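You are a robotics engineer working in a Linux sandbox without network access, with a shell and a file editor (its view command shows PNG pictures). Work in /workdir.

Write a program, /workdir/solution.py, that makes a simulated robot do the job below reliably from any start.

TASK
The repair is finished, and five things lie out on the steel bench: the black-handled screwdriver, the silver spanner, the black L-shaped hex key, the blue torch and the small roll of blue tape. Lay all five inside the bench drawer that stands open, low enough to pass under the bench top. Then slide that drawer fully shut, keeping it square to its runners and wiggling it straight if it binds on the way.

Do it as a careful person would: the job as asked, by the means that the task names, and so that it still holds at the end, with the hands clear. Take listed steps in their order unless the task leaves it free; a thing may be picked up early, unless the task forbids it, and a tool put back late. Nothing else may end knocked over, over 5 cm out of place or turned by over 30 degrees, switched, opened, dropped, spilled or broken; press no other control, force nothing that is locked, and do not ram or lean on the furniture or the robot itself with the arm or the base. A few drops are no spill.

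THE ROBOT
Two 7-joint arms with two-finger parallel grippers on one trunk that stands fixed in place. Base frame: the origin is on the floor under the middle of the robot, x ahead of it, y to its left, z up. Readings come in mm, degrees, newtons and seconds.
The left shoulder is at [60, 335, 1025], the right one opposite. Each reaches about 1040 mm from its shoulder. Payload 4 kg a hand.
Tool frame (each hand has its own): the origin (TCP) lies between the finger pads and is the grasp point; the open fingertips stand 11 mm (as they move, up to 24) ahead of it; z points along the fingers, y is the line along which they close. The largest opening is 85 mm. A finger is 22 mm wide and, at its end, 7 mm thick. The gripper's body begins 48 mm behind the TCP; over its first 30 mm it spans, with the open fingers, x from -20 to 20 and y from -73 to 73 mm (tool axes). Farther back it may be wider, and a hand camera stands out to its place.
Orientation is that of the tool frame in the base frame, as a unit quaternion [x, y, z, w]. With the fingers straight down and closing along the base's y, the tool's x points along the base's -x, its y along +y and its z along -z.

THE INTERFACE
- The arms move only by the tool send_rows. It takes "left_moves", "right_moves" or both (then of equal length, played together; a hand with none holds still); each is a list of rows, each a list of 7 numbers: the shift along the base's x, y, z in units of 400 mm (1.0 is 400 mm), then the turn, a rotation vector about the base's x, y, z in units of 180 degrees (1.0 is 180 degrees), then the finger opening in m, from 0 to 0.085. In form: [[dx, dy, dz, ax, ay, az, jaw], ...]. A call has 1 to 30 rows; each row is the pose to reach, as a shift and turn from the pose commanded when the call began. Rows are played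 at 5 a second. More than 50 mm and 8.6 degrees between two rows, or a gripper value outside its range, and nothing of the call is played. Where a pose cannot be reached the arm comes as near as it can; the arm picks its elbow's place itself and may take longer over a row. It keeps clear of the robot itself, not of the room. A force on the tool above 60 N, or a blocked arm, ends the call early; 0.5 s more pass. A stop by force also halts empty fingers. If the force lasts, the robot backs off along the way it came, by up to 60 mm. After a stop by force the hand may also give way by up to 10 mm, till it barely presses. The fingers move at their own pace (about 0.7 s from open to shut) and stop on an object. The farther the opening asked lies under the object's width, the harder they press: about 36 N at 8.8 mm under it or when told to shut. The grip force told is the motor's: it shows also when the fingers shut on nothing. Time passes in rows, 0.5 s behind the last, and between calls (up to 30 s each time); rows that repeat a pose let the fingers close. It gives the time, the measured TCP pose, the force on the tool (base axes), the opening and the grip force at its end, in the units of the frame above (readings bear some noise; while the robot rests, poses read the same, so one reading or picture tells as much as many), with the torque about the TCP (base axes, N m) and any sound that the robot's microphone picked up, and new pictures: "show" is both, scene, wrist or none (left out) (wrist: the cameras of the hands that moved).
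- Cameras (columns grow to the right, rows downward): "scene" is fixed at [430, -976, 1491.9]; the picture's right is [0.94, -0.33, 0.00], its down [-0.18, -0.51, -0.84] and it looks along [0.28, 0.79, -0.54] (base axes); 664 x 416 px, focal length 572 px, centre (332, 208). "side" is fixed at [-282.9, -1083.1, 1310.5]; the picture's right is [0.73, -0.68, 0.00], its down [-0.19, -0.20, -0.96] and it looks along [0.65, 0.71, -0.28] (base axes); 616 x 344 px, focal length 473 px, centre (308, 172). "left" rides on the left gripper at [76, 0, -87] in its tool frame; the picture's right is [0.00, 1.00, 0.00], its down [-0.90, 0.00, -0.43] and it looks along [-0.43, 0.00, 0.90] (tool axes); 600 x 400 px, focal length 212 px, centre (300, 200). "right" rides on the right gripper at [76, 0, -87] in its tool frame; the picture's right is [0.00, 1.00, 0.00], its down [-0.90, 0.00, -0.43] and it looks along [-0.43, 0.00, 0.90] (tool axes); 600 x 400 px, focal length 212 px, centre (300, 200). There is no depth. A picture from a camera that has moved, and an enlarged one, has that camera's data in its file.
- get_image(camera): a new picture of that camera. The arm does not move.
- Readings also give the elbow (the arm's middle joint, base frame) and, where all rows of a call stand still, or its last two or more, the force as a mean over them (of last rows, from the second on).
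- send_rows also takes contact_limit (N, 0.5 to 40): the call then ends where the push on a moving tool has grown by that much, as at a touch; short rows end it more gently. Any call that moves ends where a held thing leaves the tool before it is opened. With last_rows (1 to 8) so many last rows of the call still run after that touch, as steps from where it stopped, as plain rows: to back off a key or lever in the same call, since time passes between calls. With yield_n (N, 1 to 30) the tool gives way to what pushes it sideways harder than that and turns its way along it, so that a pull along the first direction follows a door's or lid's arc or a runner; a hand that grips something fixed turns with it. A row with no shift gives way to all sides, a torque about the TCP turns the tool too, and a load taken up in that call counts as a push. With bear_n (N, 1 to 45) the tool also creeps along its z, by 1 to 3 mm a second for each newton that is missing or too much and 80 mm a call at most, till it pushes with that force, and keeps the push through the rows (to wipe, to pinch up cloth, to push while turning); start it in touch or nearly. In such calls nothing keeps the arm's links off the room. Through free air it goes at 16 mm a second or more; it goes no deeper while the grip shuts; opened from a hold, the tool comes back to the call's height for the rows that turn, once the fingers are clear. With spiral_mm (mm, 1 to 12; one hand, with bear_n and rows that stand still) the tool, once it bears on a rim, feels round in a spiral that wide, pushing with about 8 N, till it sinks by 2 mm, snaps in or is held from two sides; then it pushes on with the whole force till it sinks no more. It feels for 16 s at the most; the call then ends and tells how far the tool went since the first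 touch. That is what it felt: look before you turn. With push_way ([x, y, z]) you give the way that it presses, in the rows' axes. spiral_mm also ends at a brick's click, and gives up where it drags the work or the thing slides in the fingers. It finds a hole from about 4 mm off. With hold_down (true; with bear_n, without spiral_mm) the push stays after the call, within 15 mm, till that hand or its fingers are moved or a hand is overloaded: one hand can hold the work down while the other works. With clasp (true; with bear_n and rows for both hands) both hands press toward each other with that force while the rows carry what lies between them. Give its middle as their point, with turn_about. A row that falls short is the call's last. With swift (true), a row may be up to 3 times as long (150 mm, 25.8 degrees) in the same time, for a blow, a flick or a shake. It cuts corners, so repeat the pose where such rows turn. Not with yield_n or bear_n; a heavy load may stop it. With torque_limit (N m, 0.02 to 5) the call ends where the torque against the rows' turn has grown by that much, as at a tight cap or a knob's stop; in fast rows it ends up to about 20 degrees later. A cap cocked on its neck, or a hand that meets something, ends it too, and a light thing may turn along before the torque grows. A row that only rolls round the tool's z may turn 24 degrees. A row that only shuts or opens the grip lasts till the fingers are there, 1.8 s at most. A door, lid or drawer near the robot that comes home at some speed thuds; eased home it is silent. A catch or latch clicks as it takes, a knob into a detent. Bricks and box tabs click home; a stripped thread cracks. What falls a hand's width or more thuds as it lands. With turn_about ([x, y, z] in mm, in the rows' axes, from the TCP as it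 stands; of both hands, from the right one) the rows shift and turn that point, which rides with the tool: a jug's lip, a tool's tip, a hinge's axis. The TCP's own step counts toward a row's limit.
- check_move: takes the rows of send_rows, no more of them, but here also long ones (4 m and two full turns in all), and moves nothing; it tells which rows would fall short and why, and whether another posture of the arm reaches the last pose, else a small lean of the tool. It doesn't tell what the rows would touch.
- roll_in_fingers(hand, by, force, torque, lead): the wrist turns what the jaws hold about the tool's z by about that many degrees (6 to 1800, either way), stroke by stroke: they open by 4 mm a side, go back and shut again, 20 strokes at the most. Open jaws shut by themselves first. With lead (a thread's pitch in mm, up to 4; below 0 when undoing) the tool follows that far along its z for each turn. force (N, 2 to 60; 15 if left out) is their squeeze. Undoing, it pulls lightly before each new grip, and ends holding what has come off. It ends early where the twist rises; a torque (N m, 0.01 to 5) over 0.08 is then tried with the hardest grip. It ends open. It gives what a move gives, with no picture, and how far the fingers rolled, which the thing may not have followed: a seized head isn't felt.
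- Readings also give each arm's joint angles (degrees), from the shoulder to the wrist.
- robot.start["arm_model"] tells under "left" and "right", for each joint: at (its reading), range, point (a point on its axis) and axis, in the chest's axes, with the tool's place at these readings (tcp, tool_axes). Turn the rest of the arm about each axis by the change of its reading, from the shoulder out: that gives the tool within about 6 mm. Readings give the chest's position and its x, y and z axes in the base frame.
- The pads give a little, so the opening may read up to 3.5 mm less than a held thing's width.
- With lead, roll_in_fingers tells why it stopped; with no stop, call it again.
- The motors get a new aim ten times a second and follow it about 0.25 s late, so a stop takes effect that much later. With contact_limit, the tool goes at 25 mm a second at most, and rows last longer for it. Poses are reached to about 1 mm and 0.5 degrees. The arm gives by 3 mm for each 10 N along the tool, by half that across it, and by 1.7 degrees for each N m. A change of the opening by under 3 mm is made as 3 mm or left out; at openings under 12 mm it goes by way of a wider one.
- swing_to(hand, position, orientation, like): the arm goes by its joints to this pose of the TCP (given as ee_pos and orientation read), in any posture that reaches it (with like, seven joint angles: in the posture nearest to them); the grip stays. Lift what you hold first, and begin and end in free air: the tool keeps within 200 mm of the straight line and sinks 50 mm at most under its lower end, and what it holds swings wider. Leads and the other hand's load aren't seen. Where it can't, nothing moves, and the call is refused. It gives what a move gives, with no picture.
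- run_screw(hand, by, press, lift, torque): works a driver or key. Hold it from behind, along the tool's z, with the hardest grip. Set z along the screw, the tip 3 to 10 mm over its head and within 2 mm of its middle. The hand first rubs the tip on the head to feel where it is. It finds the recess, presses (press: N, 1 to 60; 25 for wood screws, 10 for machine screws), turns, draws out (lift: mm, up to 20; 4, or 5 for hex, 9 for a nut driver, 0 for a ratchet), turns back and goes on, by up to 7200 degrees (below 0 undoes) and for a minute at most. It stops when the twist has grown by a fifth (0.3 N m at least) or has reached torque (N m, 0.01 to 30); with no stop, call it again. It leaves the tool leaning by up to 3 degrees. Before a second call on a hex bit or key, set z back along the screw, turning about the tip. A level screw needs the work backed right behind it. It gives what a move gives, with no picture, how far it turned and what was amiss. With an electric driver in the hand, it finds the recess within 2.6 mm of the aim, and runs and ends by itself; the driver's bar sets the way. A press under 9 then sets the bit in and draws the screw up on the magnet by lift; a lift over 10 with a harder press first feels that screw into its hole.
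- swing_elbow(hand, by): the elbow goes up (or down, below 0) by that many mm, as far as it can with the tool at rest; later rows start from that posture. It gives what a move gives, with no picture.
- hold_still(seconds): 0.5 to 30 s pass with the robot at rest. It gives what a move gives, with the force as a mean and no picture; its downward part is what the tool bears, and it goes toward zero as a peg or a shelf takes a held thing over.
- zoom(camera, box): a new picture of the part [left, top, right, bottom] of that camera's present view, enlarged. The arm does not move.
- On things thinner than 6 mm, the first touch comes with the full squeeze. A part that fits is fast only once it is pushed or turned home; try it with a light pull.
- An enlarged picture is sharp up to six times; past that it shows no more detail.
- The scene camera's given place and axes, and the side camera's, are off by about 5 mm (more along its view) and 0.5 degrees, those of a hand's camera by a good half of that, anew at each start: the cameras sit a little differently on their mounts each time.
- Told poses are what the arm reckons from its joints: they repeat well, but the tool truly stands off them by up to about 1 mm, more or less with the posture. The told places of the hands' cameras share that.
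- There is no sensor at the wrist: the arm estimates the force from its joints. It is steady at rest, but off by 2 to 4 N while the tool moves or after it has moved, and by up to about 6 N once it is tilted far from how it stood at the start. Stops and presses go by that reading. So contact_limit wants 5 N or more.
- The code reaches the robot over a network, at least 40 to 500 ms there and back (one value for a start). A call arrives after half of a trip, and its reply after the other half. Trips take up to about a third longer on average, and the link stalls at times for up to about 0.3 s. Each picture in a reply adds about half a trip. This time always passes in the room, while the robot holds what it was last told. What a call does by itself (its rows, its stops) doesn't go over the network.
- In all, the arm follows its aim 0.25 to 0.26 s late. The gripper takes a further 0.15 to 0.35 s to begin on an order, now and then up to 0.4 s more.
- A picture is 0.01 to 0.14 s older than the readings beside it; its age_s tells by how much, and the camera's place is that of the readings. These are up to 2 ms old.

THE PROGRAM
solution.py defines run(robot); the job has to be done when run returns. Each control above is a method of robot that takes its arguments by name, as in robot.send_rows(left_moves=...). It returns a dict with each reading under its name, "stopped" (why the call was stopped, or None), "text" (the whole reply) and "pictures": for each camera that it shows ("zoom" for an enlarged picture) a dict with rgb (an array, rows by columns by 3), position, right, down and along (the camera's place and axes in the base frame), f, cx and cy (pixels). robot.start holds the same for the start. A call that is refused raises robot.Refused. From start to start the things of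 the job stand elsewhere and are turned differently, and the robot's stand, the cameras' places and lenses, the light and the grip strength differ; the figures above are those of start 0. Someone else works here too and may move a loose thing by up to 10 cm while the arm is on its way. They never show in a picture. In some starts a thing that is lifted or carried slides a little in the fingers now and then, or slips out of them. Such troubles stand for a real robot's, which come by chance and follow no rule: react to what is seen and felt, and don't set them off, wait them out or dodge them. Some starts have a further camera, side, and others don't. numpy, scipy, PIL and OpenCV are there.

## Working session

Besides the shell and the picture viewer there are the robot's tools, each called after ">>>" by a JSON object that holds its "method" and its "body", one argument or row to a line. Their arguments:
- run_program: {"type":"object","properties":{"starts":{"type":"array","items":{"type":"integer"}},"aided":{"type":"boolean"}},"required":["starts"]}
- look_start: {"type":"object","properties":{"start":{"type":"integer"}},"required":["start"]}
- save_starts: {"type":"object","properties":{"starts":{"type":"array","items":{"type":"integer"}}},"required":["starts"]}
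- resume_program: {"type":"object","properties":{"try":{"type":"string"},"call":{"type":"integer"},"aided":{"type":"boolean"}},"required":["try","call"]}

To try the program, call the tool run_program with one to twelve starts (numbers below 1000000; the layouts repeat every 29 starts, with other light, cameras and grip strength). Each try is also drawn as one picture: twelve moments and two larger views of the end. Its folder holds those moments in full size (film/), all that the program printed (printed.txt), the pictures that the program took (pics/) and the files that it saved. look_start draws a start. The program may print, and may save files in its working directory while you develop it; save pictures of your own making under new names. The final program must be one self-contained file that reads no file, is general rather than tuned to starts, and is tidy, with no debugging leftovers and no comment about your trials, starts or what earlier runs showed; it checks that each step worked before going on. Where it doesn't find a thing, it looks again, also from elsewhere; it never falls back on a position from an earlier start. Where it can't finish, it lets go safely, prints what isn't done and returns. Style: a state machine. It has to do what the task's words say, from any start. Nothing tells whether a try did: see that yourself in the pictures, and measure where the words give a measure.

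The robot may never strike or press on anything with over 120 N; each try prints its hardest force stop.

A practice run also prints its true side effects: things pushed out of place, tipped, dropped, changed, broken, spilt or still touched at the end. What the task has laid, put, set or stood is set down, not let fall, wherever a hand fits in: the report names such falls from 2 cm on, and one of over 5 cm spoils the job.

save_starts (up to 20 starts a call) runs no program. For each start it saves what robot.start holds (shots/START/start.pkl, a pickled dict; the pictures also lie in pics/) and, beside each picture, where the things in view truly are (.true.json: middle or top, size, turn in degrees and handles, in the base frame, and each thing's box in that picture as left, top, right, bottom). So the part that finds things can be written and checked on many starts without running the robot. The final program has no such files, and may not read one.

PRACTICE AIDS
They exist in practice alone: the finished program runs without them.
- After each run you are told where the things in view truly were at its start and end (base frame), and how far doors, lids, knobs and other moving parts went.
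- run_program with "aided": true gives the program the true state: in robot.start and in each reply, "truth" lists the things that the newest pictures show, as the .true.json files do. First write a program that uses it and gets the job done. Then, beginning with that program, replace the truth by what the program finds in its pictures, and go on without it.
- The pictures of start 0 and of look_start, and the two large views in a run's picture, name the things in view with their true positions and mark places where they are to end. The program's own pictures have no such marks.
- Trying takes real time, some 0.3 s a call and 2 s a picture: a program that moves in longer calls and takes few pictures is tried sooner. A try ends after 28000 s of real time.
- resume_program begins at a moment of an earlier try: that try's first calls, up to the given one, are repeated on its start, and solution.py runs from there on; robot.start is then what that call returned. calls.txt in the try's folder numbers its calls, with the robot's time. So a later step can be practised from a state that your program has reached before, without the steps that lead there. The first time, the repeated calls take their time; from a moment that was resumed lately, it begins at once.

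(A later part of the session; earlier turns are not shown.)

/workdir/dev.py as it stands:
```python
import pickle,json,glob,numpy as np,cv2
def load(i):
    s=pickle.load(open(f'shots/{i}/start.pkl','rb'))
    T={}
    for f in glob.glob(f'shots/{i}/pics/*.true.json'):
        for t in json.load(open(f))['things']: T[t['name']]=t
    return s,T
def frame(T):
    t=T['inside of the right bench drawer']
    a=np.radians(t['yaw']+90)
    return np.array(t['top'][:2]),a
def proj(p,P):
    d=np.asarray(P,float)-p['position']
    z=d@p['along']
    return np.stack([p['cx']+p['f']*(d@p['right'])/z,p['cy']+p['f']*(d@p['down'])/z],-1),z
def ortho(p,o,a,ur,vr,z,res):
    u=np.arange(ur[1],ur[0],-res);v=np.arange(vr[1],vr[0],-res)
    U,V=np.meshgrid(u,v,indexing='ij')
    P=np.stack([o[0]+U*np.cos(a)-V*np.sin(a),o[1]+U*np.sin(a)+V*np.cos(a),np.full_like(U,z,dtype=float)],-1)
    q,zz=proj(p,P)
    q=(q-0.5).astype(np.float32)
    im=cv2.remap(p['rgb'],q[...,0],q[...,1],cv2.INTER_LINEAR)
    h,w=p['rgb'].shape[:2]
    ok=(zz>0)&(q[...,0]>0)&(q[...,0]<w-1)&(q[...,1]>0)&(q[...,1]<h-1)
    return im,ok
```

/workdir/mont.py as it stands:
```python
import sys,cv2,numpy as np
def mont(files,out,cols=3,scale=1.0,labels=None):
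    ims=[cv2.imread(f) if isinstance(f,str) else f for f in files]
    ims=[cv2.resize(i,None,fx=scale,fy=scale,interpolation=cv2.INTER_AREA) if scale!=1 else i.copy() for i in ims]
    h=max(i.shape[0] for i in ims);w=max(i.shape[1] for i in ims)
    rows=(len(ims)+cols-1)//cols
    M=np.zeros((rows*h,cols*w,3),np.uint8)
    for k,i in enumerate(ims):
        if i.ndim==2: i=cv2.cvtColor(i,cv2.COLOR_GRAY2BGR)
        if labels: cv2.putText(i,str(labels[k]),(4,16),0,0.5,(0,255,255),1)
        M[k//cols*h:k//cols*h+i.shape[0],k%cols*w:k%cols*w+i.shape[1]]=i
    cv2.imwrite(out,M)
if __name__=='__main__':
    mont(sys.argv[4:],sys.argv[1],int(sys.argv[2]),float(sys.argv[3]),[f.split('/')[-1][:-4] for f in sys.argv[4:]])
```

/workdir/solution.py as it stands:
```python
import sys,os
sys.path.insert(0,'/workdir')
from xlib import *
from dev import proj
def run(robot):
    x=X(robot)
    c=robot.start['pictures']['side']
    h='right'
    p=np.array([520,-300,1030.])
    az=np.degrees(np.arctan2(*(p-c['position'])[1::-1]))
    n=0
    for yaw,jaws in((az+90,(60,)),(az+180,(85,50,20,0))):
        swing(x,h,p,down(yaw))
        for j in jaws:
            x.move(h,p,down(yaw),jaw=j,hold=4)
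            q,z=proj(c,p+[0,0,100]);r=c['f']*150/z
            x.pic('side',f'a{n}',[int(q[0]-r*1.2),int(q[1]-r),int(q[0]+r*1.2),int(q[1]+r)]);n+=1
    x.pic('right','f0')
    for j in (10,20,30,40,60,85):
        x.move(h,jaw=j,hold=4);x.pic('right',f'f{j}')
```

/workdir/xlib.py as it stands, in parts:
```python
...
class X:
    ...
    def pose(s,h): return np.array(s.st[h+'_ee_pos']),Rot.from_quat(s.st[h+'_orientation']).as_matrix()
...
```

View /workdir/v/a.png

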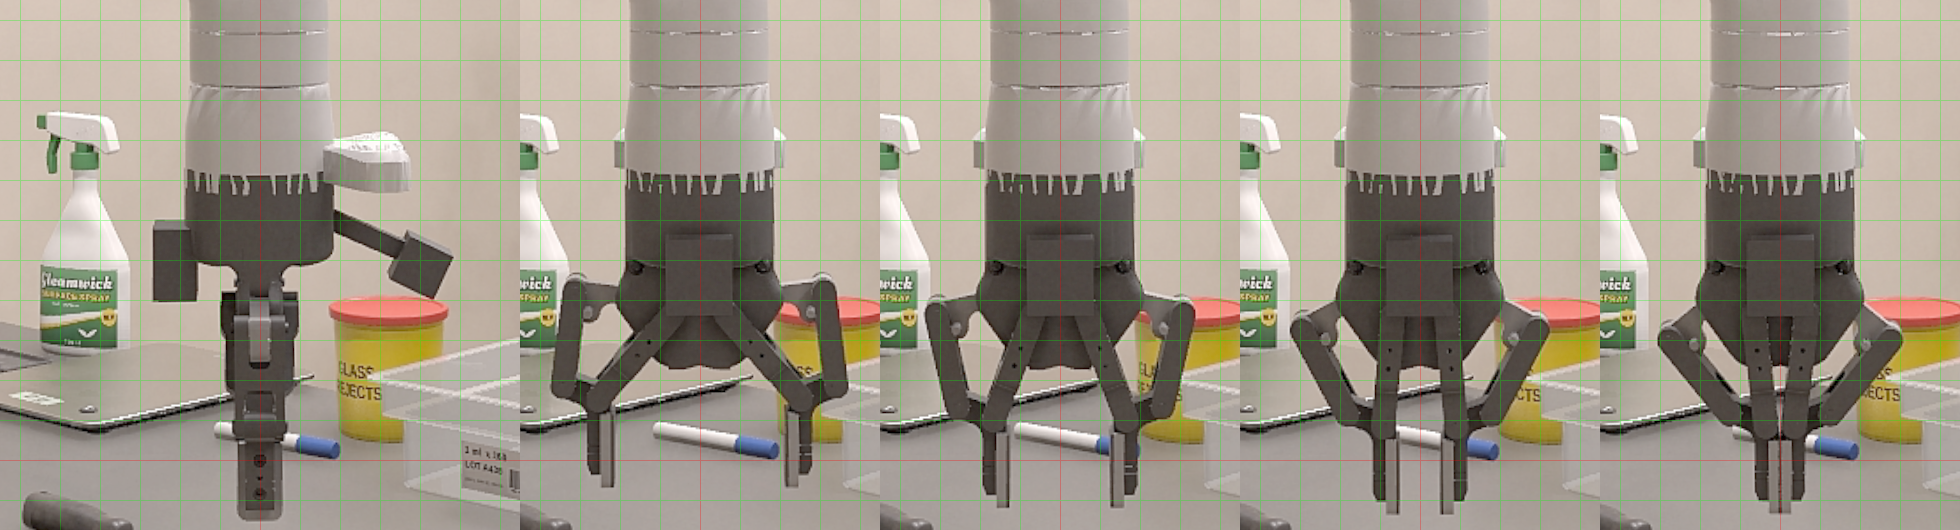

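```bash
cd /workdir; mkdir -p src; cat > src/p1_arm.py <<'E'
# ---------------------------------------------------------------- geometry

HANDS = ("left", "right")
UP = np.array([0.0, 0.0, 1.0])
UPPER_ARM, FOREARM, WRIST_TO_TCP = 420.8, 314.3, 309.5
CAMERA_IN_TOOL = np.array([76.0, 0.0, -87.0])


def wrap(degrees):
    return (degrees + 180.0) % 360.0 - 180.0


def rot_z(degrees):
    c, s = np.cos(np.radians(degrees)), np.sin(np.radians(degrees))
    return np.array([[c, -s, 0.0], [s, c, 0.0], [0.0, 0.0, 1.0]])


def rot_y(degrees):
    c, s = np.cos(np.radians(degrees)), np.sin(np.radians(degrees))
    return np.array([[c, 0.0, s], [0.0, 1.0, 0.0], [-s, 0.0, c]])


def rot_x(degrees):
    c, s = np.cos(np.radians(degrees)), np.sin(np.radians(degrees))
    return np.array([[1.0, 0.0, 0.0], [0.0, c, -s], [0.0, s, c]])


def heading(vector):
    return float(np.degrees(np.arctan2(vector[1], vector[0])))


def tool_down(yaw, pitch=0.0, roll=0.0):
    """Tool axes with the camera on the side `yaw`; the fingers lean that way by `pitch`, sideways by `roll`."""
    return rot_z(yaw) @ rot_x(roll) @ rot_y(-pitch) @ np.diag([1.0, -1.0, -1.0])


def split_axes(axes):
    """The yaw of the upright tool and the rotation vector that leans it into `axes`."""
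    normal = np.cross(-UP, axes[:, 2])
    angle = np.arctan2(np.linalg.norm(normal), -axes[2, 2])
    lean = normal * angle / max(np.linalg.norm(normal), 1e-9)
    return heading(Rotation.from_rotvec(-lean).apply(axes[:, 0])), lean


class Frame:
    """A place in the level plane: origin (x, y) and yaw in degrees. Heights are left as they are."""

    def __init__(self, x, y, yaw):
        self.origin = np.array([x, y, 0.0])
        self.yaw = float(wrap(yaw))
        self.axes = rot_z(yaw)

    def out(self, points):
        return np.asarray(points, float) @ self.axes.T + self.origin

    def into(self, points):
        return (np.asarray(points, float) - self.origin) @ self.axes

    def shifted(self, ahead=0.0, left=0.0, turn=0.0):
        return Frame(*self.out([ahead, left, 0.0])[:2], self.yaw + turn)


def tip_reach(opening):
    """How far the fingertips stand ahead of the TCP at this opening."""
    return np.sqrt(57.0 ** 2 - (opening / 2 - 6.0) ** 2) - 33.0


def box_points(xs, ys, zs, spacing=12.0):
    ticks = [np.linspace(a, b, 2 + int(abs(b - a) / spacing)) for a, b in (xs, ys, zs)]
    return np.stack(np.meshgrid(*ticks), -1).reshape(-1, 3)


@lru_cache(maxsize=None)
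def hand_points(opening):
    """Points that outline the hand in tool axes: (the two fingers, all the rest)."""
    half, tip = opening / 2, tip_reach(opening)
    knuckle = np.array([half + 30.0, tip - 46.0])
    widest = np.array([np.interp(opening, [0, 50, 85], v) for v in ([62, 67, 70], [-60, -75, -88])])
    finger = [box_points((-11, 11), (half, half + 7), (tip, tip - 36), 9.0),
              box_points((-11, 11), (half + 13, half + 13), (tip - 7, tip - 36))]
    link = [[x, *(knuckle + k * (widest - knuckle))] for x in (-13, 13) for k in np.linspace(0, 1, 5)]
    ring = [[37 * np.cos(a), 37 * np.sin(a), z] for a in np.arange(12) * np.pi / 6 for z in (-98, -140, -190, -250)]
    body = [link, np.array(link) * [1, -1, 1], ring,
            box_points((-20, 20), (-half - 12, half + 12), (-34, -34), 15.0)[:, :] * [1, 1, 1] - [0, 0, 12],
            box_points((-54, -34), (-16, 16), (-80, -120), 25.0),
            box_points((64, 96), (-16, 16), (-80, -115), 25.0),
            box_points((35, 75), (-45, 45), (-135, -165), 35.0)]
    finger = np.vstack(finger)
    return np.vstack([finger, finger * [1, -1, 1]]), np.vstack(body)


# ---------------------------------------------------------------- the arms

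class Arm:
    """One arm: what it can reach with its elbow up, and moves that keep its last joint off its stops."""

    def __init__(self, link, name):
        self.link, self.name = link, name
        self.side = 1.0 if name == "left" else -1.0
        self.shoulder = np.array([60.0, 335.0 * self.side, 1025.0])
        self.jaw = min(85.0, self.reading("width"))

    def reading(self, key):
        return self.link.state[f"{self.name}_{key}"]

    @property
    def position(self):
        return np.array(self.reading("ee_pos"), float)

    @property
    def axes(self):
        return Rotation.from_quat(self.reading("orientation")).as_matrix()

    @property
    def force(self):
        return np.array(self.link.state.get(f"{self.name}_mean force", self.reading("ft_force")), float)

    def stretch(self, position, axes):
        return float(np.linalg.norm(position - WRIST_TO_TCP * axes[:, 2] - self.shoulder))

    def joints(self, position, axes):
        """Joint angles for this pose with the elbow straight up; None if it is too far or too near."""
        wrist = position - WRIST_TO_TCP * axes[:, 2] - self.shoulder
        span = np.linalg.norm(wrist)
        if not 262.0 < span < 732.0:
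            return None
        elbow = np.arccos((span ** 2 - UPPER_ARM ** 2 - FOREARM ** 2) / (2 * UPPER_ARM * FOREARM))
        lift = np.arccos(wrist[2] / span) - np.arcsin(FOREARM * np.sin(elbow) / span)
        lift, elbow, pan = np.degrees(lift), np.degrees(elbow), heading(wrist)
        rest = (rot_z(pan) @ rot_y(lift + elbow)).T @ axes @ np.diag([-1.0, -1.0, 1.0])
        twist = heading(rest[:, 2]) if np.hypot(*rest[:2, 2]) > 0.02 else 0.0
        if abs(twist) > 135.0:
            twist = wrap(twist + 180.0)
        rest = rot_z(-twist) @ rest
        bend = np.degrees(np.arctan2(rest[0, 2], rest[2, 2]))
        spin = heading((rot_y(-bend) @ rest)[:, 0])
        return np.array([-self.side * pan, lift, 0.0, elbow, self.side * twist, bend, self.side * spin])

    def spin(self, position, axes):
        """The camera's side of the hand, counted from the side away from the shoulder."""
        return wrap(split_axes(axes)[0] - heading(position - WRIST_TO_TCP * axes[:, 2] - self.shoulder))

    def reaches(self, position, axes, stretch=724.0):
        q = self.joints(position, axes)
        return (q is not None and self.stretch(position, axes) <= stretch and abs(q[0]) < 110.0
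                and abs(q[5]) < 110.0 and abs(q[6]) < 160.0 and abs(self.spin(position, axes)) < 158.0)

    def path(self, position, axes, step, turn):
        """Poses on the straight way there; the hand turns the way round that its last joint allows."""
        p0, r0 = self.position, self.axes
        (yaw0, lean0), (yaw1, lean1) = split_axes(r0), split_axes(axes)
        swing = wrap(yaw1 - yaw0)
        spin0, joint = self.spin(p0, r0), self.side * self.reading("joint angles")[6]
        if abs(spin0) > 120.0 and abs(joint) > 120.0 and spin0 * joint > 0:
            spin0 -= 360.0 * np.sign(spin0)
        spin1 = self.spin(position, axes)
        if abs(spin1) < 160.0:
            pan = wrap((yaw1 - spin1) - (yaw0 - spin0))
            swing = spin1 - spin0 + pan
        angle = np.hypot(swing, np.degrees(np.linalg.norm(lean1 - lean0)))
        n = int(max(1, np.ceil(np.linalg.norm(position - p0) / step), np.ceil(angle / turn)))
        return [(p0 + k * (position - p0),
                 Rotation.from_rotvec(lean0 + k * (lean1 - lean0)).as_matrix() @ tool_down(yaw0 + k * swing))
                for k in np.arange(1, n + 1) / n]

    def play(self, poses, **options):
        """Send poses as rows. Returns why the call was stopped, or None."""
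        p0, r0 = self.position, self.axes
        rows = [[*((p - p0) / 400.0), *(Rotation.from_matrix(r @ r0.T).as_rotvec() / np.pi), self.jaw / 1000.0]
                for p, r in poses]
        moves = {f"{self.name}_moves": [[float(v) for v in row] for row in rows]}
        return self.link.act("send_rows", **moves, **options)

    def move(self, position, axes=None, step=35.0, turn=7.5, settle=0, **options):
        """Go to a pose. Returns why the move was stopped, or None."""
        position = np.asarray(position, float)
        poses = self.path(position, self.axes if axes is None else axes, step, turn)
        poses += poses[-1:] * settle
        for part in np.array_split(np.arange(len(poses)), 1 + (len(poses) - 1) // 20):
            stopped = self.play([poses[i] for i in part], **options)
            if stopped:
                return stopped
        return None

    def is_at(self, position, axes, mm=4.0, degrees=2.5):
        return (np.linalg.norm(self.position - position) < mm
                and np.degrees(Rotation.from_matrix(axes @ self.axes.T).magnitude()) < degrees)

    def set_jaw(self, opening):
        self.jaw = float(np.clip(opening, 0.0, 85.0))
        self.play([(self.position, self.axes)] * 3)

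    def restore_posture(self, position, axes):
        """In free air: go by the joints to this pose with the elbow up. False if the robot finds no way."""
        like = self.joints(position, axes)
        if like is None:
            return False
        try:
            self.link.act("swing_to", hand=self.name, position=[float(v) for v in position],
                          orientation=[float(v) for v in Rotation.from_matrix(axes).as_quat()],
                          like=[float(v) for v in like])
        except self.link.robot.Refused:
            return False
        return True


class Link:
    """The robot and its newest readings."""

    def __init__(self, robot):
        self.robot = robot
        self.state = robot.start

    def act(self, control, **arguments):
        self.state = getattr(self.robot, control)(**arguments)
        return self.state["stopped"]

    def picture(self, camera, box=None):
        if box is None:
            return self.robot.get_image(camera=camera)["pictures"][camera]
        return self.robot.zoom(camera=camera, box=[int(v) for v in box])["pictures"]["zoom"]


E
cat > src/p0_head.py <<'E'
"""Lay five things from the bench into its open drawer, then slide the drawer shut.

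Lengths are in mm and angles in degrees. The bench's own frame has its origin on the top's front edge
over the middle of the drawer, x into the bench and y to the left.
"""
from functools import lru_cache

import cv2
import numpy as np
from scipy.spatial.transform import Rotation

E
cat > src/x_collect.py <<'E'
import pickle
def run(robot):
    link=Link(robot);arms={h:Arm(link,h) for h in HANDS}
    T={t['name']:t for t in robot.start['truth']}
    t=T['inside of the right bench drawer'];B=Frame(*t['top'][:2],t['yaw']+90).shifted(-10)
    def save(name,arm,box=None):
        r=robot.get_image(camera=arm.name) if box is None else robot.zoom(camera=arm.name,box=box)
        p=r['pictures'][arm.name if box is None else 'zoom']
        for t in r['truth']: T[t['name']]=t
        pickle.dump(dict(pic=p,truth=dict(T),bench=(*B.origin[:2],B.yaw),tcp=arm.position,axes=arm.axes,jaw=arm.jaw),open(name+'.pkl','wb'))
    def park(a):
        p=a.shoulder+rot_z(65*a.side)@[360,0,50];a.move(p,tool_down(65*a.side));print('park',a.name,a.is_at(p,tool_down(65*a.side)),a.reading('joint angles'))
    def look(target,dist,yaws,names=HANDS):
        for pitch in (0,10,20,30,40):
            best=None
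            for h in names:
                a=arms[h]
                for yaw in yaws:
                    az=heading(target-a.shoulder)
                    R=Rotation.from_rotvec(rot_z(az)@[0,-np.radians(pitch),0]).as_matrix()@tool_down(yaw)
                    p=target-R@(CAMERA_IN_TOOL+dist*np.array([-np.sin(.2),0,np.cos(.2)]))
                    if a.reaches(p,R) and (best is None or a.stretch(p,R)<best[0]): best=(a.stretch(p,R),a,p,R)
            if best: return best[1:]
    cur=[None]
    def go(a,p,R,tag):
        if cur[0] is not a:
            park(arms['left' if a.name=='right' else 'right']);cur[0]=a
        s=a.move(p,R,settle=1);print(tag,a.name,a.is_at(p,R),s,np.round(a.joints(p,R)),a.reading('joint angles'))
    for k,yaw in enumerate((90,-90)):
        a,p,R=look(B.out([-110,0,750]),330,[B.yaw+yaw],HANDS if k==0 else [a.name]) or look(B.out([-110,0,750]),330,[B.yaw+yaw]);go(a,p,R,'drawer');save(f'd{k}',a)
    for k,v in enumerate((-150,230)):
        a,p,R=look(B.out([220,v,800]),400,[B.yaw]);go(a,p,R,'survey');save(f's{k}',a)
        save(f's{k}z',a,[120,0,480,240])
    for n in ('cross screwdriver','insulating tape','spanner','torch','hex key'):
        c=np.array(T[n]['centre']);a,p,R=look(c,230,[T[n]['yaw'],T[n]['yaw']+180]) or look(c,230,[B.yaw]);go(a,p,R,n);save('c_'+n[:5].strip(),a)
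        if robot.start['left_ee_pos'][0]==414.8: save('z_'+n[:5].strip(),a,[135,30,465,270])
E
cat src/p0_head.py src/p1_arm.py src/x_collect.py > solution.py; python3 - <<'E'
import pickle
for i in (1,2,3,9,12,19,22):
    s=pickle.load(open(f'/workdir/shots/{i}/start.pkl','rb'));print(s['left_orientation'],s['left_joint angles'],s['right_orientation'],s['right_joint angles'])
from solution import *
class R: start=s
l=Link(R)
for h in HANDS:
    a=Arm(l,h);print(a.joints(a.position,a.axes).round(),a.spin(a.position,a.axes))
E
```

```text
[0.0, 1.0, 0.0, 0.0] [7.9, 15.1, -23.8, 76.1, 6.0, 90.0, 149.1] [0.0, 1.0, 0.0, 0.0] [-35.4, 23.4, 10.8, 80.8, -4.4, 76.3, -133.6]
[-0.001, 1.0, 0.0, 0.0] [0.7, 31.1, -36.2, 73.5, 18.0, 81.0, 144.3] [0.0, 1.0, 0.0, 0.0] [31.9, 26.6, 57.1, 85.6, -22.5, 80.0, -153.6]
[0.001, 1.0, 0.001, 0.0] [-1.3, 29.6, -35.0, 77.3, 16.9, 78.3, 146.5] [0.001, 1.0, 0.0, 0.0] [-31.4, 33.0, -69.6, 87.2, 31.1, 81.4, 140.2]
[-0.001, 1.0, 0.0, 0.001] [-11.8, 3.5, 21.3, 90.5, -1.4, 86.1, -147.0] [0.0, 1.0, 0.0, 0.0] [52.9, 27.7, 1.1, 70.0, -0.5, 82.3, 128.1]
[0.0, 1.0, 0.0, 0.0] [54.4, 25.8, 6.6, 57.6, -2.9, 96.7, 131.2] [-0.001, 1.0, -0.001, 0.0] [29.4, 18.0, 64.5, 92.7, -16.4, 79.6, -142.9]
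[0.0, 1.0, 0.0, 0.001] [8.7, 15.1, 29.2, 79.2, -7.3, 87.4, -160.0] [0.0, 1.0, 0.001, 0.0] [34.7, 16.1, -9.7, 86.2, 2.7, 77.9, 135.4]
[0.0, 1.0, 0.001, 0.001] [-13.1, 14.8, -45.6, 84.0, 10.7, 85.5, 147.5] [-0.001, 1.0, 0.0, 0.001] [-43.2, 29.0, -79.0, 82.5, 28.5, 91.2, 146.5]
[ 22.  10.   0.  85.   0.  85. 158.] -157.60419560859083
[  6.  12.   0.  84.   0.  84. 174.] 174.28630604343527
```

>>> {"method": "run_program", "body": {
  "starts": [0,1],
  "aided": true
}}

```text
start 0: the program ran to its end; ended at 75 s after 35 calls; force stops 0; side effects: none; picture: runs/007_start0/film.png
truly, at the start (base frame, mm): hex key middle [772.0, -339.0, 803.0], turned 117.0 degrees; inside of the right bench drawer top [670.0, -48.0, 639.0], turned -90.0 degrees; cross screwdriver middle [900.0, 219.0, 815.0], turned -82.0 degrees; spanner middle [707.0, 35.0, 804.0], turned -60.0 degrees; insulating tape middle [752.0, 197.0, 809.0], turned 30.0 degrees; torch middle [969.0, -189.0, 822.0], turned 165.0 degrees; right bench drawer middle [568.0, -48.0, 673.0], slid to 260.0 (shut 0.0, open 340.0)
truly, at the end (base frame, mm): hex key middle [772.0, -339.0, 803.0], turned 117.0 degrees; inside of the right bench drawer top [670.0, -48.0, 639.0], turned -90.0 degrees; cross screwdriver middle [900.0, 219.0, 815.0], turned -82.0 degrees; spanner middle [707.0, 35.0, 804.0], turned -60.0 degrees; insulating tape middle [752.0, 197.0, 809.0], turned 30.0 degrees; torch middle [969.0, -189.0, 822.0], turned 165.0 degrees; right bench drawer middle [568.0, -48.0, 673.0], slid to 260.0 (shut 0.0, open 340.0)
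truly, parts that move: right bench drawer slides from 0 (shut) to 340 (open) mm: 260 at the start, 260 to 260 on the way, 260 at the end
park left True [-44.2, 7.8, 25.1, 93.4, -3.4, 79.9, 4.7]
drawer right True None [29. 37.  0. 64. -0. 78. 61.] [5.0, 47.1, -55.1, 63.8, 37.0, 85.8, 37.3]
drawer right True None [  31.   39.    0.   62.   -0.   80. -121.] [24.2, 39.4, -13.6, 61.8, 8.8, 79.8, -126.4]
survey right True None [ 9. 50.  0. 25. -0. 85. -9.] [2.9, 51.1, -28.5, 25.7, 24.6, 85.6, -15.0]
park right True [-72.1, 8.0, -7.9, 92.6, 1.3, 79.6, -1.0]
survey left True None [ 11.  51.   0.  24.  -0.  86. -11.] [9.0, 50.8, -5.7, 23.2, 5.2, 86.3, -11.0]
cross screwdriver left True None [ 5. 63.  0. 25. -1. 73. 77.] [1.9, 63.1, -15.5, 25.0, 13.6, 72.6, 73.8]
insulating tape left True None [ 13.  62.   0.  22.   0.  96. -43.] [12.2, 61.3, -1.4, 23.3, 1.1, 95.3, -42.6]
spanner left True None [23. 47.  0. 57. -0. 66. 37.] [14.4, 48.0, -19.7, 56.8, 16.1, 67.5, 28.2]
park left True [-44.8, 7.6, 23.8, 93.4, -2.8, 79.8, 4.2]
torch right True None [ 10.  59.   0.  39.   1.  52. -25.] [4.0, 60.9, -20.5, 37.7, 22.2, 53.8, -33.0]
hex key right True None [  2.  48.   0.  54.   0.  68. -65.] [-3.9, 48.8, -13.7, 53.7, 12.3, 68.5, -71.2]

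start 1: the program ran to its end; ended at 61 s after 27 calls; force stops 0; side effects: none; picture: runs/007_start1/film.png
truly, at the start (base frame, mm): hex key middle [784.0, -236.0, 803.0], turned -94.0 degrees; inside of the right bench drawer top [520.0, 2.0, 639.0], turned -90.0 degrees; cross screwdriver middle [587.0, 334.0, 815.0], turned -3.0 degrees; spanner middle [614.0, -141.0, 804.0], turned 100.0 degrees; insulating tape middle [761.0, 239.0, 809.0], turned -5.0 degrees; torch middle [894.0, -96.0, 822.0], turned 15.0 degrees; right bench drawer middle [418.0, 2.0, 673.0], slid to 260.0 (shut 0.0, open 340.0)
truly, at the end (base frame, mm): hex key middle [784.0, -236.0, 803.0], turned -94.0 degrees; inside of the right bench drawer top [520.0, 2.0, 639.0], turned -90.0 degrees; cross screwdriver middle [587.0, 334.0, 815.0], turned -3.0 degrees; spanner middle [614.0, -141.0, 804.0], turned 100.0 degrees; insulating tape middle [761.0, 239.0, 809.0], turned -5.0 degrees; torch middle [894.0, -96.0, 822.0], turned 15.0 degrees; right bench drawer middle [418.0, 2.0, 673.0], slid to 260.0 (shut 0.0, open 340.0); glass syringe middle [1055.0, -276.0, 854.0], turned -90.0 degrees; full syringe tray middle [1130.0, -180.0, 875.0], turned -90.0 degrees; full syringe tub middle [1130.0, -180.0, 848.0], turned -90.0 degrees
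truly, parts that move: right bench drawer slides from 0 (shut) to 340 (open) mm: 260 at the start, 260 to 260 on the way, 260 at the end
park left True [-42.3, 7.6, 27.5, 93.7, -3.8, 79.5, 5.2]
drawer right True None [44. 25.  0. 86. -0. 69. 46.] [11.9, 34.1, -52.2, 84.7, 26.9, 74.8, 23.6]
drawer right True None [  46.   27.    0.   83.   -0.   71. -136.] [40.0, 26.7, -7.7, 83.2, 3.5, 70.3, -137.9]
survey right True None [ 16.  43.   0.  34.  -0.  93. -16.] [8.4, 43.9, -22.0, 34.1, 16.2, 93.6, -20.7]
park right True [-56.2, 7.3, 10.5, 93.4, -0.9, 79.4, 1.5]
survey left True None [ 9. 39.  0. 41. -0. 90. -9.] [7.0, 39.4, -3.5, 40.6, 2.7, 90.5, -9.6]
cross screwdriver left True None [-0. 30.  0. 84.  0. 66.  3.] [-5.3, 29.9, -6.6, 84.1, 3.1, 66.1, 1.6]
insulating tape left True None [ 8. 60.  0. 27.  0. 94. -3.] [6.5, 60.1, -4.6, 26.2, 4.0, 93.9, -3.6]
park left True [-43.5, 7.6, 25.3, 93.5, -3.0, 79.7, 4.4]
spanner right True None [16. 42.  0. 64. -0. 74. 84.] [-0.2, 46.2, -35.2, 63.6, 25.3, 77.3, 67.7]
torch right True None [16. 62.  0. 26.  0. 72. -1.] [12.0, 62.1, -17.1, 27.8, 16.7, 70.9, -5.1]
hex key right True None [ 5. 53.  0. 44. -0. 73. 81.] [-4.9, 55.6, -30.2, 43.5, 26.0, 75.4, 70.5]
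```

```bash
cd /workdir; cat > t3.py <<'E'
from dev import *
from mont import mont
ims=[]
for n,z in (('cross',815),('spann',804),('hex k',803),('torch',820),('insul',819)):
    d=pickle.load(open(f'runs/007_start0/z_{n}.pkl','rb'));t=[v for k,v in d['truth'].items() if k.startswith(n)][0]
    im,ok=ortho(d['pic'],t['centre'],np.radians(t['yaw']-90),(-40,40),(-115,115),z,.25)
    im=im[:,::-1,::-1].copy() if 0 else im[...,::-1].copy()
    ov=im.copy()
    for k in range(-110,115,10): cv2.line(ov,(int((k+115)*4),0),(int((k+115)*4),600),(0,255,0) if k%50 else (0,0,255))
    for k in range(-40,41,10): cv2.line(ov,(0,(k+40)*4),(1000,(k+40)*4),(0,255,0) if k else (0,0,255))
    ims.append(cv2.addWeighted(im,.75,ov,.25,0))
ims.append(np.hstack([cv2.resize(pickle.load(open(f'runs/007_start{s}/s0.pkl','rb'))['pic']['rgb'][...,::-1],(460,307)) for s in (0,1)]))
mont(ims,'v/a.png',2)
E
python3 t3.py
```

```text
(no output)
```

View /workdir/v/a.png

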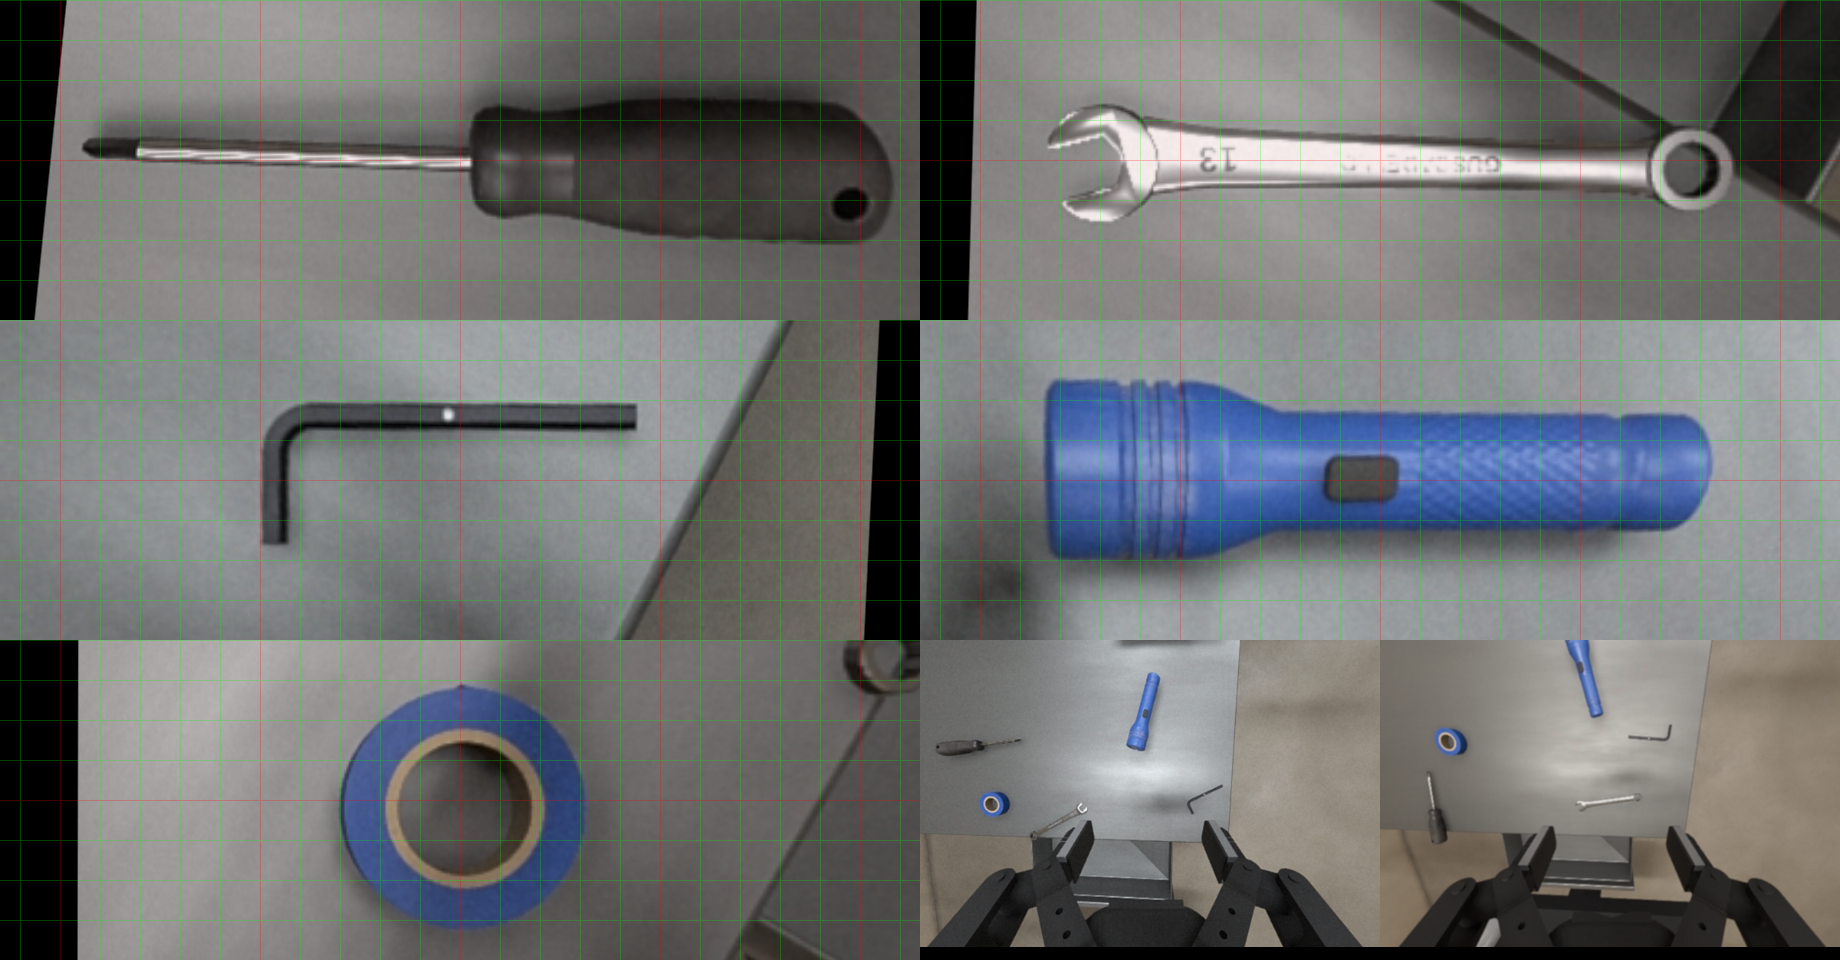

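```bash
cd /workdir; sed -i "s/^import pickle/import pickle\n_log=open('log.txt','w')\ndef print(*a): _log.write(' '.join(map(str,a))+'\\\\n');_log.flush()/" src/x_collect.py; head -4 src/x_collect.py; cat src/p0_head.py src/p1_arm.py src/x_collect.py > solution.py
```

```text
import pickle
_log=open('log.txt','w')
def print(*a): _log.write(' '.join(map(str,a))+'\n');_log.flush()
def run(robot):
```

>>> {"method": "run_program", "body": {
  "starts": [3,9,10,12,16,20,23,27],
  "aided": true
}}

```text
start 3: the program ran to its end; ended at 77 s after 29 calls; force stops 0; side effects: none; picture: runs/008_start3/film.png
truly, at the start (base frame, mm): hex key middle [734.0, -258.0, 803.0], turned -117.0 degrees; inside of the right bench drawer top [470.0, -48.0, 639.0], turned -90.0 degrees; cross screwdriver middle [655.0, -14.0, 815.0], turned 11.0 degrees; spanner middle [502.0, -82.0, 804.0], turned 77.0 degrees; insulating tape middle [627.0, 233.0, 809.0], turned -41.0 degrees; torch middle [836.0, -13.0, 822.0], turned -95.0 degrees; right bench drawer middle [368.0, -48.0, 673.0], slid to 260.0 (shut 0.0, open 340.0)
truly, at the end (base frame, mm): hex key middle [734.0, -258.0, 803.0], turned -117.0 degrees; inside of the right bench drawer top [470.0, -48.0, 639.0], turned -90.0 degrees; cross screwdriver middle [655.0, -14.0, 815.0], turned 11.0 degrees; spanner middle [502.0, -82.0, 804.0], turned 77.0 degrees; insulating tape middle [627.0, 233.0, 809.0], turned -41.0 degrees; torch middle [836.0, -13.0, 822.0], turned -95.0 degrees; right bench drawer middle [368.0, -48.0, 673.0], slid to 260.0 (shut 0.0, open 340.0); full syringe tray middle [1080.0, -230.0, 875.0], turned -90.0 degrees; full syringe tub middle [1080.0, -230.0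, 848.0], turned -90.0 degrees
truly, parts that move: right bench drawer slides from 0 (shut) to 340 (open) mm: 260 at the start, 260 to 260 on the way, 260 at the end

start 9: the program ran to its end; ended at 42 s after 24 calls; force stops 0; side effects: none; picture: runs/008_start9/film.png
truly, at the start (base frame, mm): hex key middle [683.0, 349.0, 803.0], turned -10.0 degrees; inside of the right bench drawer top [543.0, 404.0, 639.0], turned -45.0 degrees; cross screwdriver middle [391.0, 747.0, 815.0], turned 116.0 degrees; spanner middle [617.0, 588.0, 804.0], turned 24.0 degrees; insulating tape middle [776.0, 611.0, 809.0], turned -31.0 degrees; torch middle [887.0, 388.0, 822.0], turned 115.0 degrees; right bench drawer middle [471.0, 333.0, 673.0], slid to 260.0 (shut 0.0, open 340.0)
truly, at the end (base frame, mm): hex key middle [683.0, 349.0, 803.0], turned -10.0 degrees; inside of the right bench drawer top [543.0, 404.0, 639.0], turned -45.0 degrees; cross screwdriver middle [391.0, 747.0, 815.0], turned 116.0 degrees; spanner middle [617.0, 588.0, 804.0], turned 24.0 degrees; insulating tape middle [776.0, 611.0, 809.0], turned -31.0 degrees; torch middle [887.0, 388.0, 822.0], turned 115.0 degrees; right bench drawer middle [471.0, 333.0, 673.0], slid to 260.0 (shut 0.0, open 340.0)
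truly, parts that move: right bench drawer slides from 0 (shut) to 340 (open) mm: 260 at the start, 260 to 260 on the way, 260 at the end

start 10: the program ran to its end; ended at 77 s after 31 calls; force stops 0; side effects: none; picture: runs/008_start10/film.png
truly, at the start (base frame, mm): hex key middle [737.0, -129.0, 803.0], turned 93.0 degrees; inside of the right bench drawer top [520.0, 52.0, 639.0], turned -90.0 degrees; cross screwdriver middle [785.0, 334.0, 815.0], turned -25.0 degrees; spanner middle [560.0, -44.0, 804.0], turned 119.0 degrees; insulating tape middle [764.0, 16.0, 809.0], turned 110.0 degrees; torch middle [858.0, -111.0, 822.0], turned -3.0 degrees; right bench drawer middle [418.0, 52.0, 673.0], slid to 260.0 (shut 0.0, open 340.0)
truly, at the end (base frame, mm): hex key middle [737.0, -129.0, 803.0], turned 93.0 degrees; inside of the right bench drawer top [520.0, 52.0, 639.0], turned -90.0 degrees; cross screwdriver middle [785.0, 334.0, 815.0], turned -25.0 degrees; spanner middle [560.0, -44.0, 804.0], turned 119.0 degrees; insulating tape middle [764.0, 16.0, 809.0], turned 110.0 degrees; torch middle [858.0, -111.0, 822.0], turned -3.0 degrees; right bench drawer middle [418.0, 52.0, 673.0], slid to 260.0 (shut 0.0, open 340.0); glass syringe middle [1055.0, -206.0, 854.0], turned -90.0 degrees; glass syringe middle [1055.0, -226.0, 854.0], turned -90.0 degrees; glass syringe middle [1066.0, -216.0, 854.0], turned -90.0 degrees; glass syringe middle [1078.0, -226.0, 854.0], turned -90.0 degrees; full syringe tray middle [1130.0, -130.0, 875.0], turned -90.0 degrees; full syringe tub middle [1130.0, -130.0, 848.0], turned -90.0 degrees
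truly, parts that move: right bench drawer slides from 0 (shut) to 340 (open) mm: 260 at the start, 260 to 260 on the way, 260 at the end; tare button slides from 0 (shut) to 2 (open) mm: -0 at the start, -0 to -0 on the way, -0 at the end

start 12: the program ran to its end; ended at 49 s after 24 calls; force stops 0; side effects: none; picture: runs/008_start12/film.png
truly, at the start (base frame, mm): hex key middle [515.0, -881.0, 803.0], turned -173.0 degrees; inside of the right bench drawer top [546.0, -472.0, 639.0], turned -135.0 degrees; cross screwdriver middle [865.0, -342.0, 815.0], turned 30.0 degrees; spanner middle [663.0, -428.0, 804.0], turned 4.0 degrees; insulating tape middle [844.0, -518.0, 809.0], turned 171.0 degrees; torch middle [829.0, -670.0, 822.0], turned 144.0 degrees; right bench drawer middle [474.0, -400.0, 673.0], slid to 260.0 (shut 0.0, open 340.0)
truly, at the end (base frame, mm): hex key middle [515.0, -881.0, 803.0], turned -173.0 degrees; inside of the right bench drawer top [546.0, -472.0, 639.0], turned -135.0 degrees; cross screwdriver middle [865.0, -342.0, 815.0], turned 30.0 degrees; spanner middle [663.0, -428.0, 804.0], turned 4.0 degrees; insulating tape middle [844.0, -518.0, 809.0], turned 171.0 degrees; torch middle [829.0, -670.0, 822.0], turned 144.0 degrees; right bench drawer middle [474.0, -400.0, 673.0], slid to 260.0 (shut 0.0, open 340.0); full syringe tray middle [849.0, -1032.0, 875.0], turned -135.0 degrees; full syringe tub middle [849.0, -1032.0, 848.0], turned -135.0 degrees
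truly, parts that move: right bench drawer slides from 0 (shut) to 340 (open) mm: 260 at the start, 260 to 260 on the way, 260 at the end

start 16: the program ran to its end; ended at 84 s after 36 calls; force stops 0; side effects: none; picture: runs/008_start16/film.png
truly, at the start (base frame, mm): hex key middle [577.0, -227.0, 803.0], turned 20.0 degrees; inside of the right bench drawer top [520.0, 52.0, 639.0], turned -90.0 degrees; cross screwdriver middle [609.0, 335.0, 815.0], turned -34.0 degrees; spanner middle [566.0, -89.0, 804.0], turned 140.0 degrees; insulating tape middle [878.0, 135.0, 809.0], turned -98.0 degrees; torch middle [795.0, 101.0, 822.0], turned -95.0 degrees; right bench drawer middle [418.0, 52.0, 673.0], slid to 260.0 (shut 0.0, open 340.0)
truly, at the end (base frame, mm): hex key middle [577.0, -227.0, 803.0], turned 20.0 degrees; inside of the right bench drawer top [520.0, 52.0, 639.0], turned -90.0 degrees; cross screwdriver middle [609.0, 335.0, 815.0], turned -34.0 degrees; spanner middle [566.0, -89.0, 804.0], turned 140.0 degrees; insulating tape middle [878.0, 135.0, 809.0], turned -98.0 degrees; torch middle [795.0, 101.0, 822.0], turned -95.0 degrees; right bench drawer middle [418.0, 52.0, 673.0], slid to 260.0 (shut 0.0, open 340.0)
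truly, parts that move: right bench drawer slides from 0 (shut) to 340 (open) mm: 260 at the start, 260 to 260 on the way, 260 at the end

start 20: the program ran to its end; ended at 60 s after 27 calls; force stops 0; side effects: none; picture: runs/008_start20/film.png
truly, at the start (base frame, mm): hex key middle [562.0, -278.0, 803.0], turned -148.0 degrees; inside of the right bench drawer top [470.0, -48.0, 639.0], turned -90.0 degrees; cross screwdriver middle [561.0, 182.0, 815.0], turned -157.0 degrees; spanner middle [487.0, -121.0, 804.0], turned -74.0 degrees; insulating tape middle [875.0, 114.0, 809.0], turned 147.0 degrees; torch middle [752.0, -55.0, 822.0], turned 167.0 degrees; right bench drawer middle [368.0, -48.0, 673.0], slid to 260.0 (shut 0.0, open 340.0)
truly, at the end (base frame, mm): hex key middle [562.0, -278.0, 803.0], turned -148.0 degrees; inside of the right bench drawer top [470.0, -48.0, 639.0], turned -90.0 degrees; cross screwdriver middle [561.0, 182.0, 815.0], turned -157.0 degrees; spanner middle [487.0, -121.0, 804.0], turned -74.0 degrees; insulating tape middle [875.0, 114.0, 809.0], turned 147.0 degrees; torch middle [752.0, -55.0, 822.0], turned 167.0 degrees; right bench drawer middle [368.0, -48.0, 673.0], slid to 260.0 (shut 0.0, open 340.0)
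truly, parts that move: right bench drawer slides from 0 (shut) to 340 (open) mm: 260 at the start, 260 to 260 on the way, 260 at the end

start 23: the program ran to its end; ended at 66 s after 28 calls; force stops 0; side effects: none; picture: runs/008_start23/film.png
truly, at the start (base frame, mm): hex key middle [810.0, -380.0, 803.0], turned 2.0 degrees; inside of the right bench drawer top [570.0, -48.0, 639.0], turned -90.0 degrees; cross screwdriver middle [719.0, 244.0, 815.0], turned -32.0 degrees; spanner middle [591.0, -73.0, 804.0], turned 103.0 degrees; insulating tape middle [655.0, 96.0, 809.0], turned 24.0 degrees; torch middle [738.0, -68.0, 822.0], turned 143.0 degrees; right bench drawer middle [468.0, -48.0, 673.0], slid to 260.0 (shut 0.0, open 340.0)
truly, at the end (base frame, mm): hex key middle [810.0, -380.0, 803.0], turned 2.0 degrees; inside of the right bench drawer top [570.0, -48.0, 639.0], turned -90.0 degrees; cross screwdriver middle [719.0, 244.0, 815.0], turned -32.0 degrees; spanner middle [591.0, -73.0, 804.0], turned 103.0 degrees; insulating tape middle [655.0, 96.0, 809.0], turned 24.0 degrees; torch middle [738.0, -68.0, 822.0], turned 143.0 degrees; right bench drawer middle [468.0, -48.0, 673.0], slid to 260.0 (shut 0.0, open 340.0)
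truly, parts that move: right bench drawer slides from 0 (shut) to 340 (open) mm: 260 at the start, 260 to 260 on the way, 260 at the end

start 27: the program ran to its end; ended at 45 s after 24 calls; force stops 0; side effects: none; picture: runs/008_start27/film.png
truly, at the start (base frame, mm): hex key middle [456.0, -672.0, 803.0], turned 23.0 degrees; inside of the right bench drawer top [546.0, -472.0, 639.0], turned -135.0 degrees; cross screwdriver middle [848.0, -421.0, 815.0], turned -31.0 degrees; spanner middle [675.0, -664.0, 804.0], turned 178.0 degrees; insulating tape middle [582.0, -561.0, 809.0], turned -165.0 degrees; torch middle [546.0, -850.0, 822.0], turned -150.0 degrees; right bench drawer middle [474.0, -400.0, 673.0], slid to 260.0 (shut 0.0, open 340.0)
truly, at the end (base frame, mm): hex key middle [456.0, -672.0, 803.0], turned 23.0 degrees; inside of the right bench drawer top [546.0, -472.0, 639.0], turned -135.0 degrees; cross screwdriver middle [848.0, -421.0, 815.0], turned -31.0 degrees; spanner middle [675.0, -664.0, 804.0], turned 178.0 degrees; insulating tape middle [582.0, -561.0, 809.0], turned -165.0 degrees; torch middle [546.0, -850.0, 822.0], turned -150.0 degrees; right bench drawer middle [474.0, -400.0, 673.0], slid to 260.0 (shut 0.0, open 340.0)
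truly, parts that move: right bench drawer slides from 0 (shut) to 340 (open) mm: 260 at the start, 260 to 260 on the way, 260 at the end
```

```bash
cd /workdir; grep -h False runs/008*/log.txt; python3 - <<'E'
from dev import *
from mont import mont
fs=sorted(glob.glob('runs/008*/'))
ims=[]
for f in fs:
    for n in ('d0','s0','c_spann'):
        ims.append(pickle.load(open(f+n+'.pkl','rb'))['pic']['rgb'][:280,60:540,::-1].copy())
mont(ims,'v/a.png',6,.66)
E
```

```text
(no output)
```

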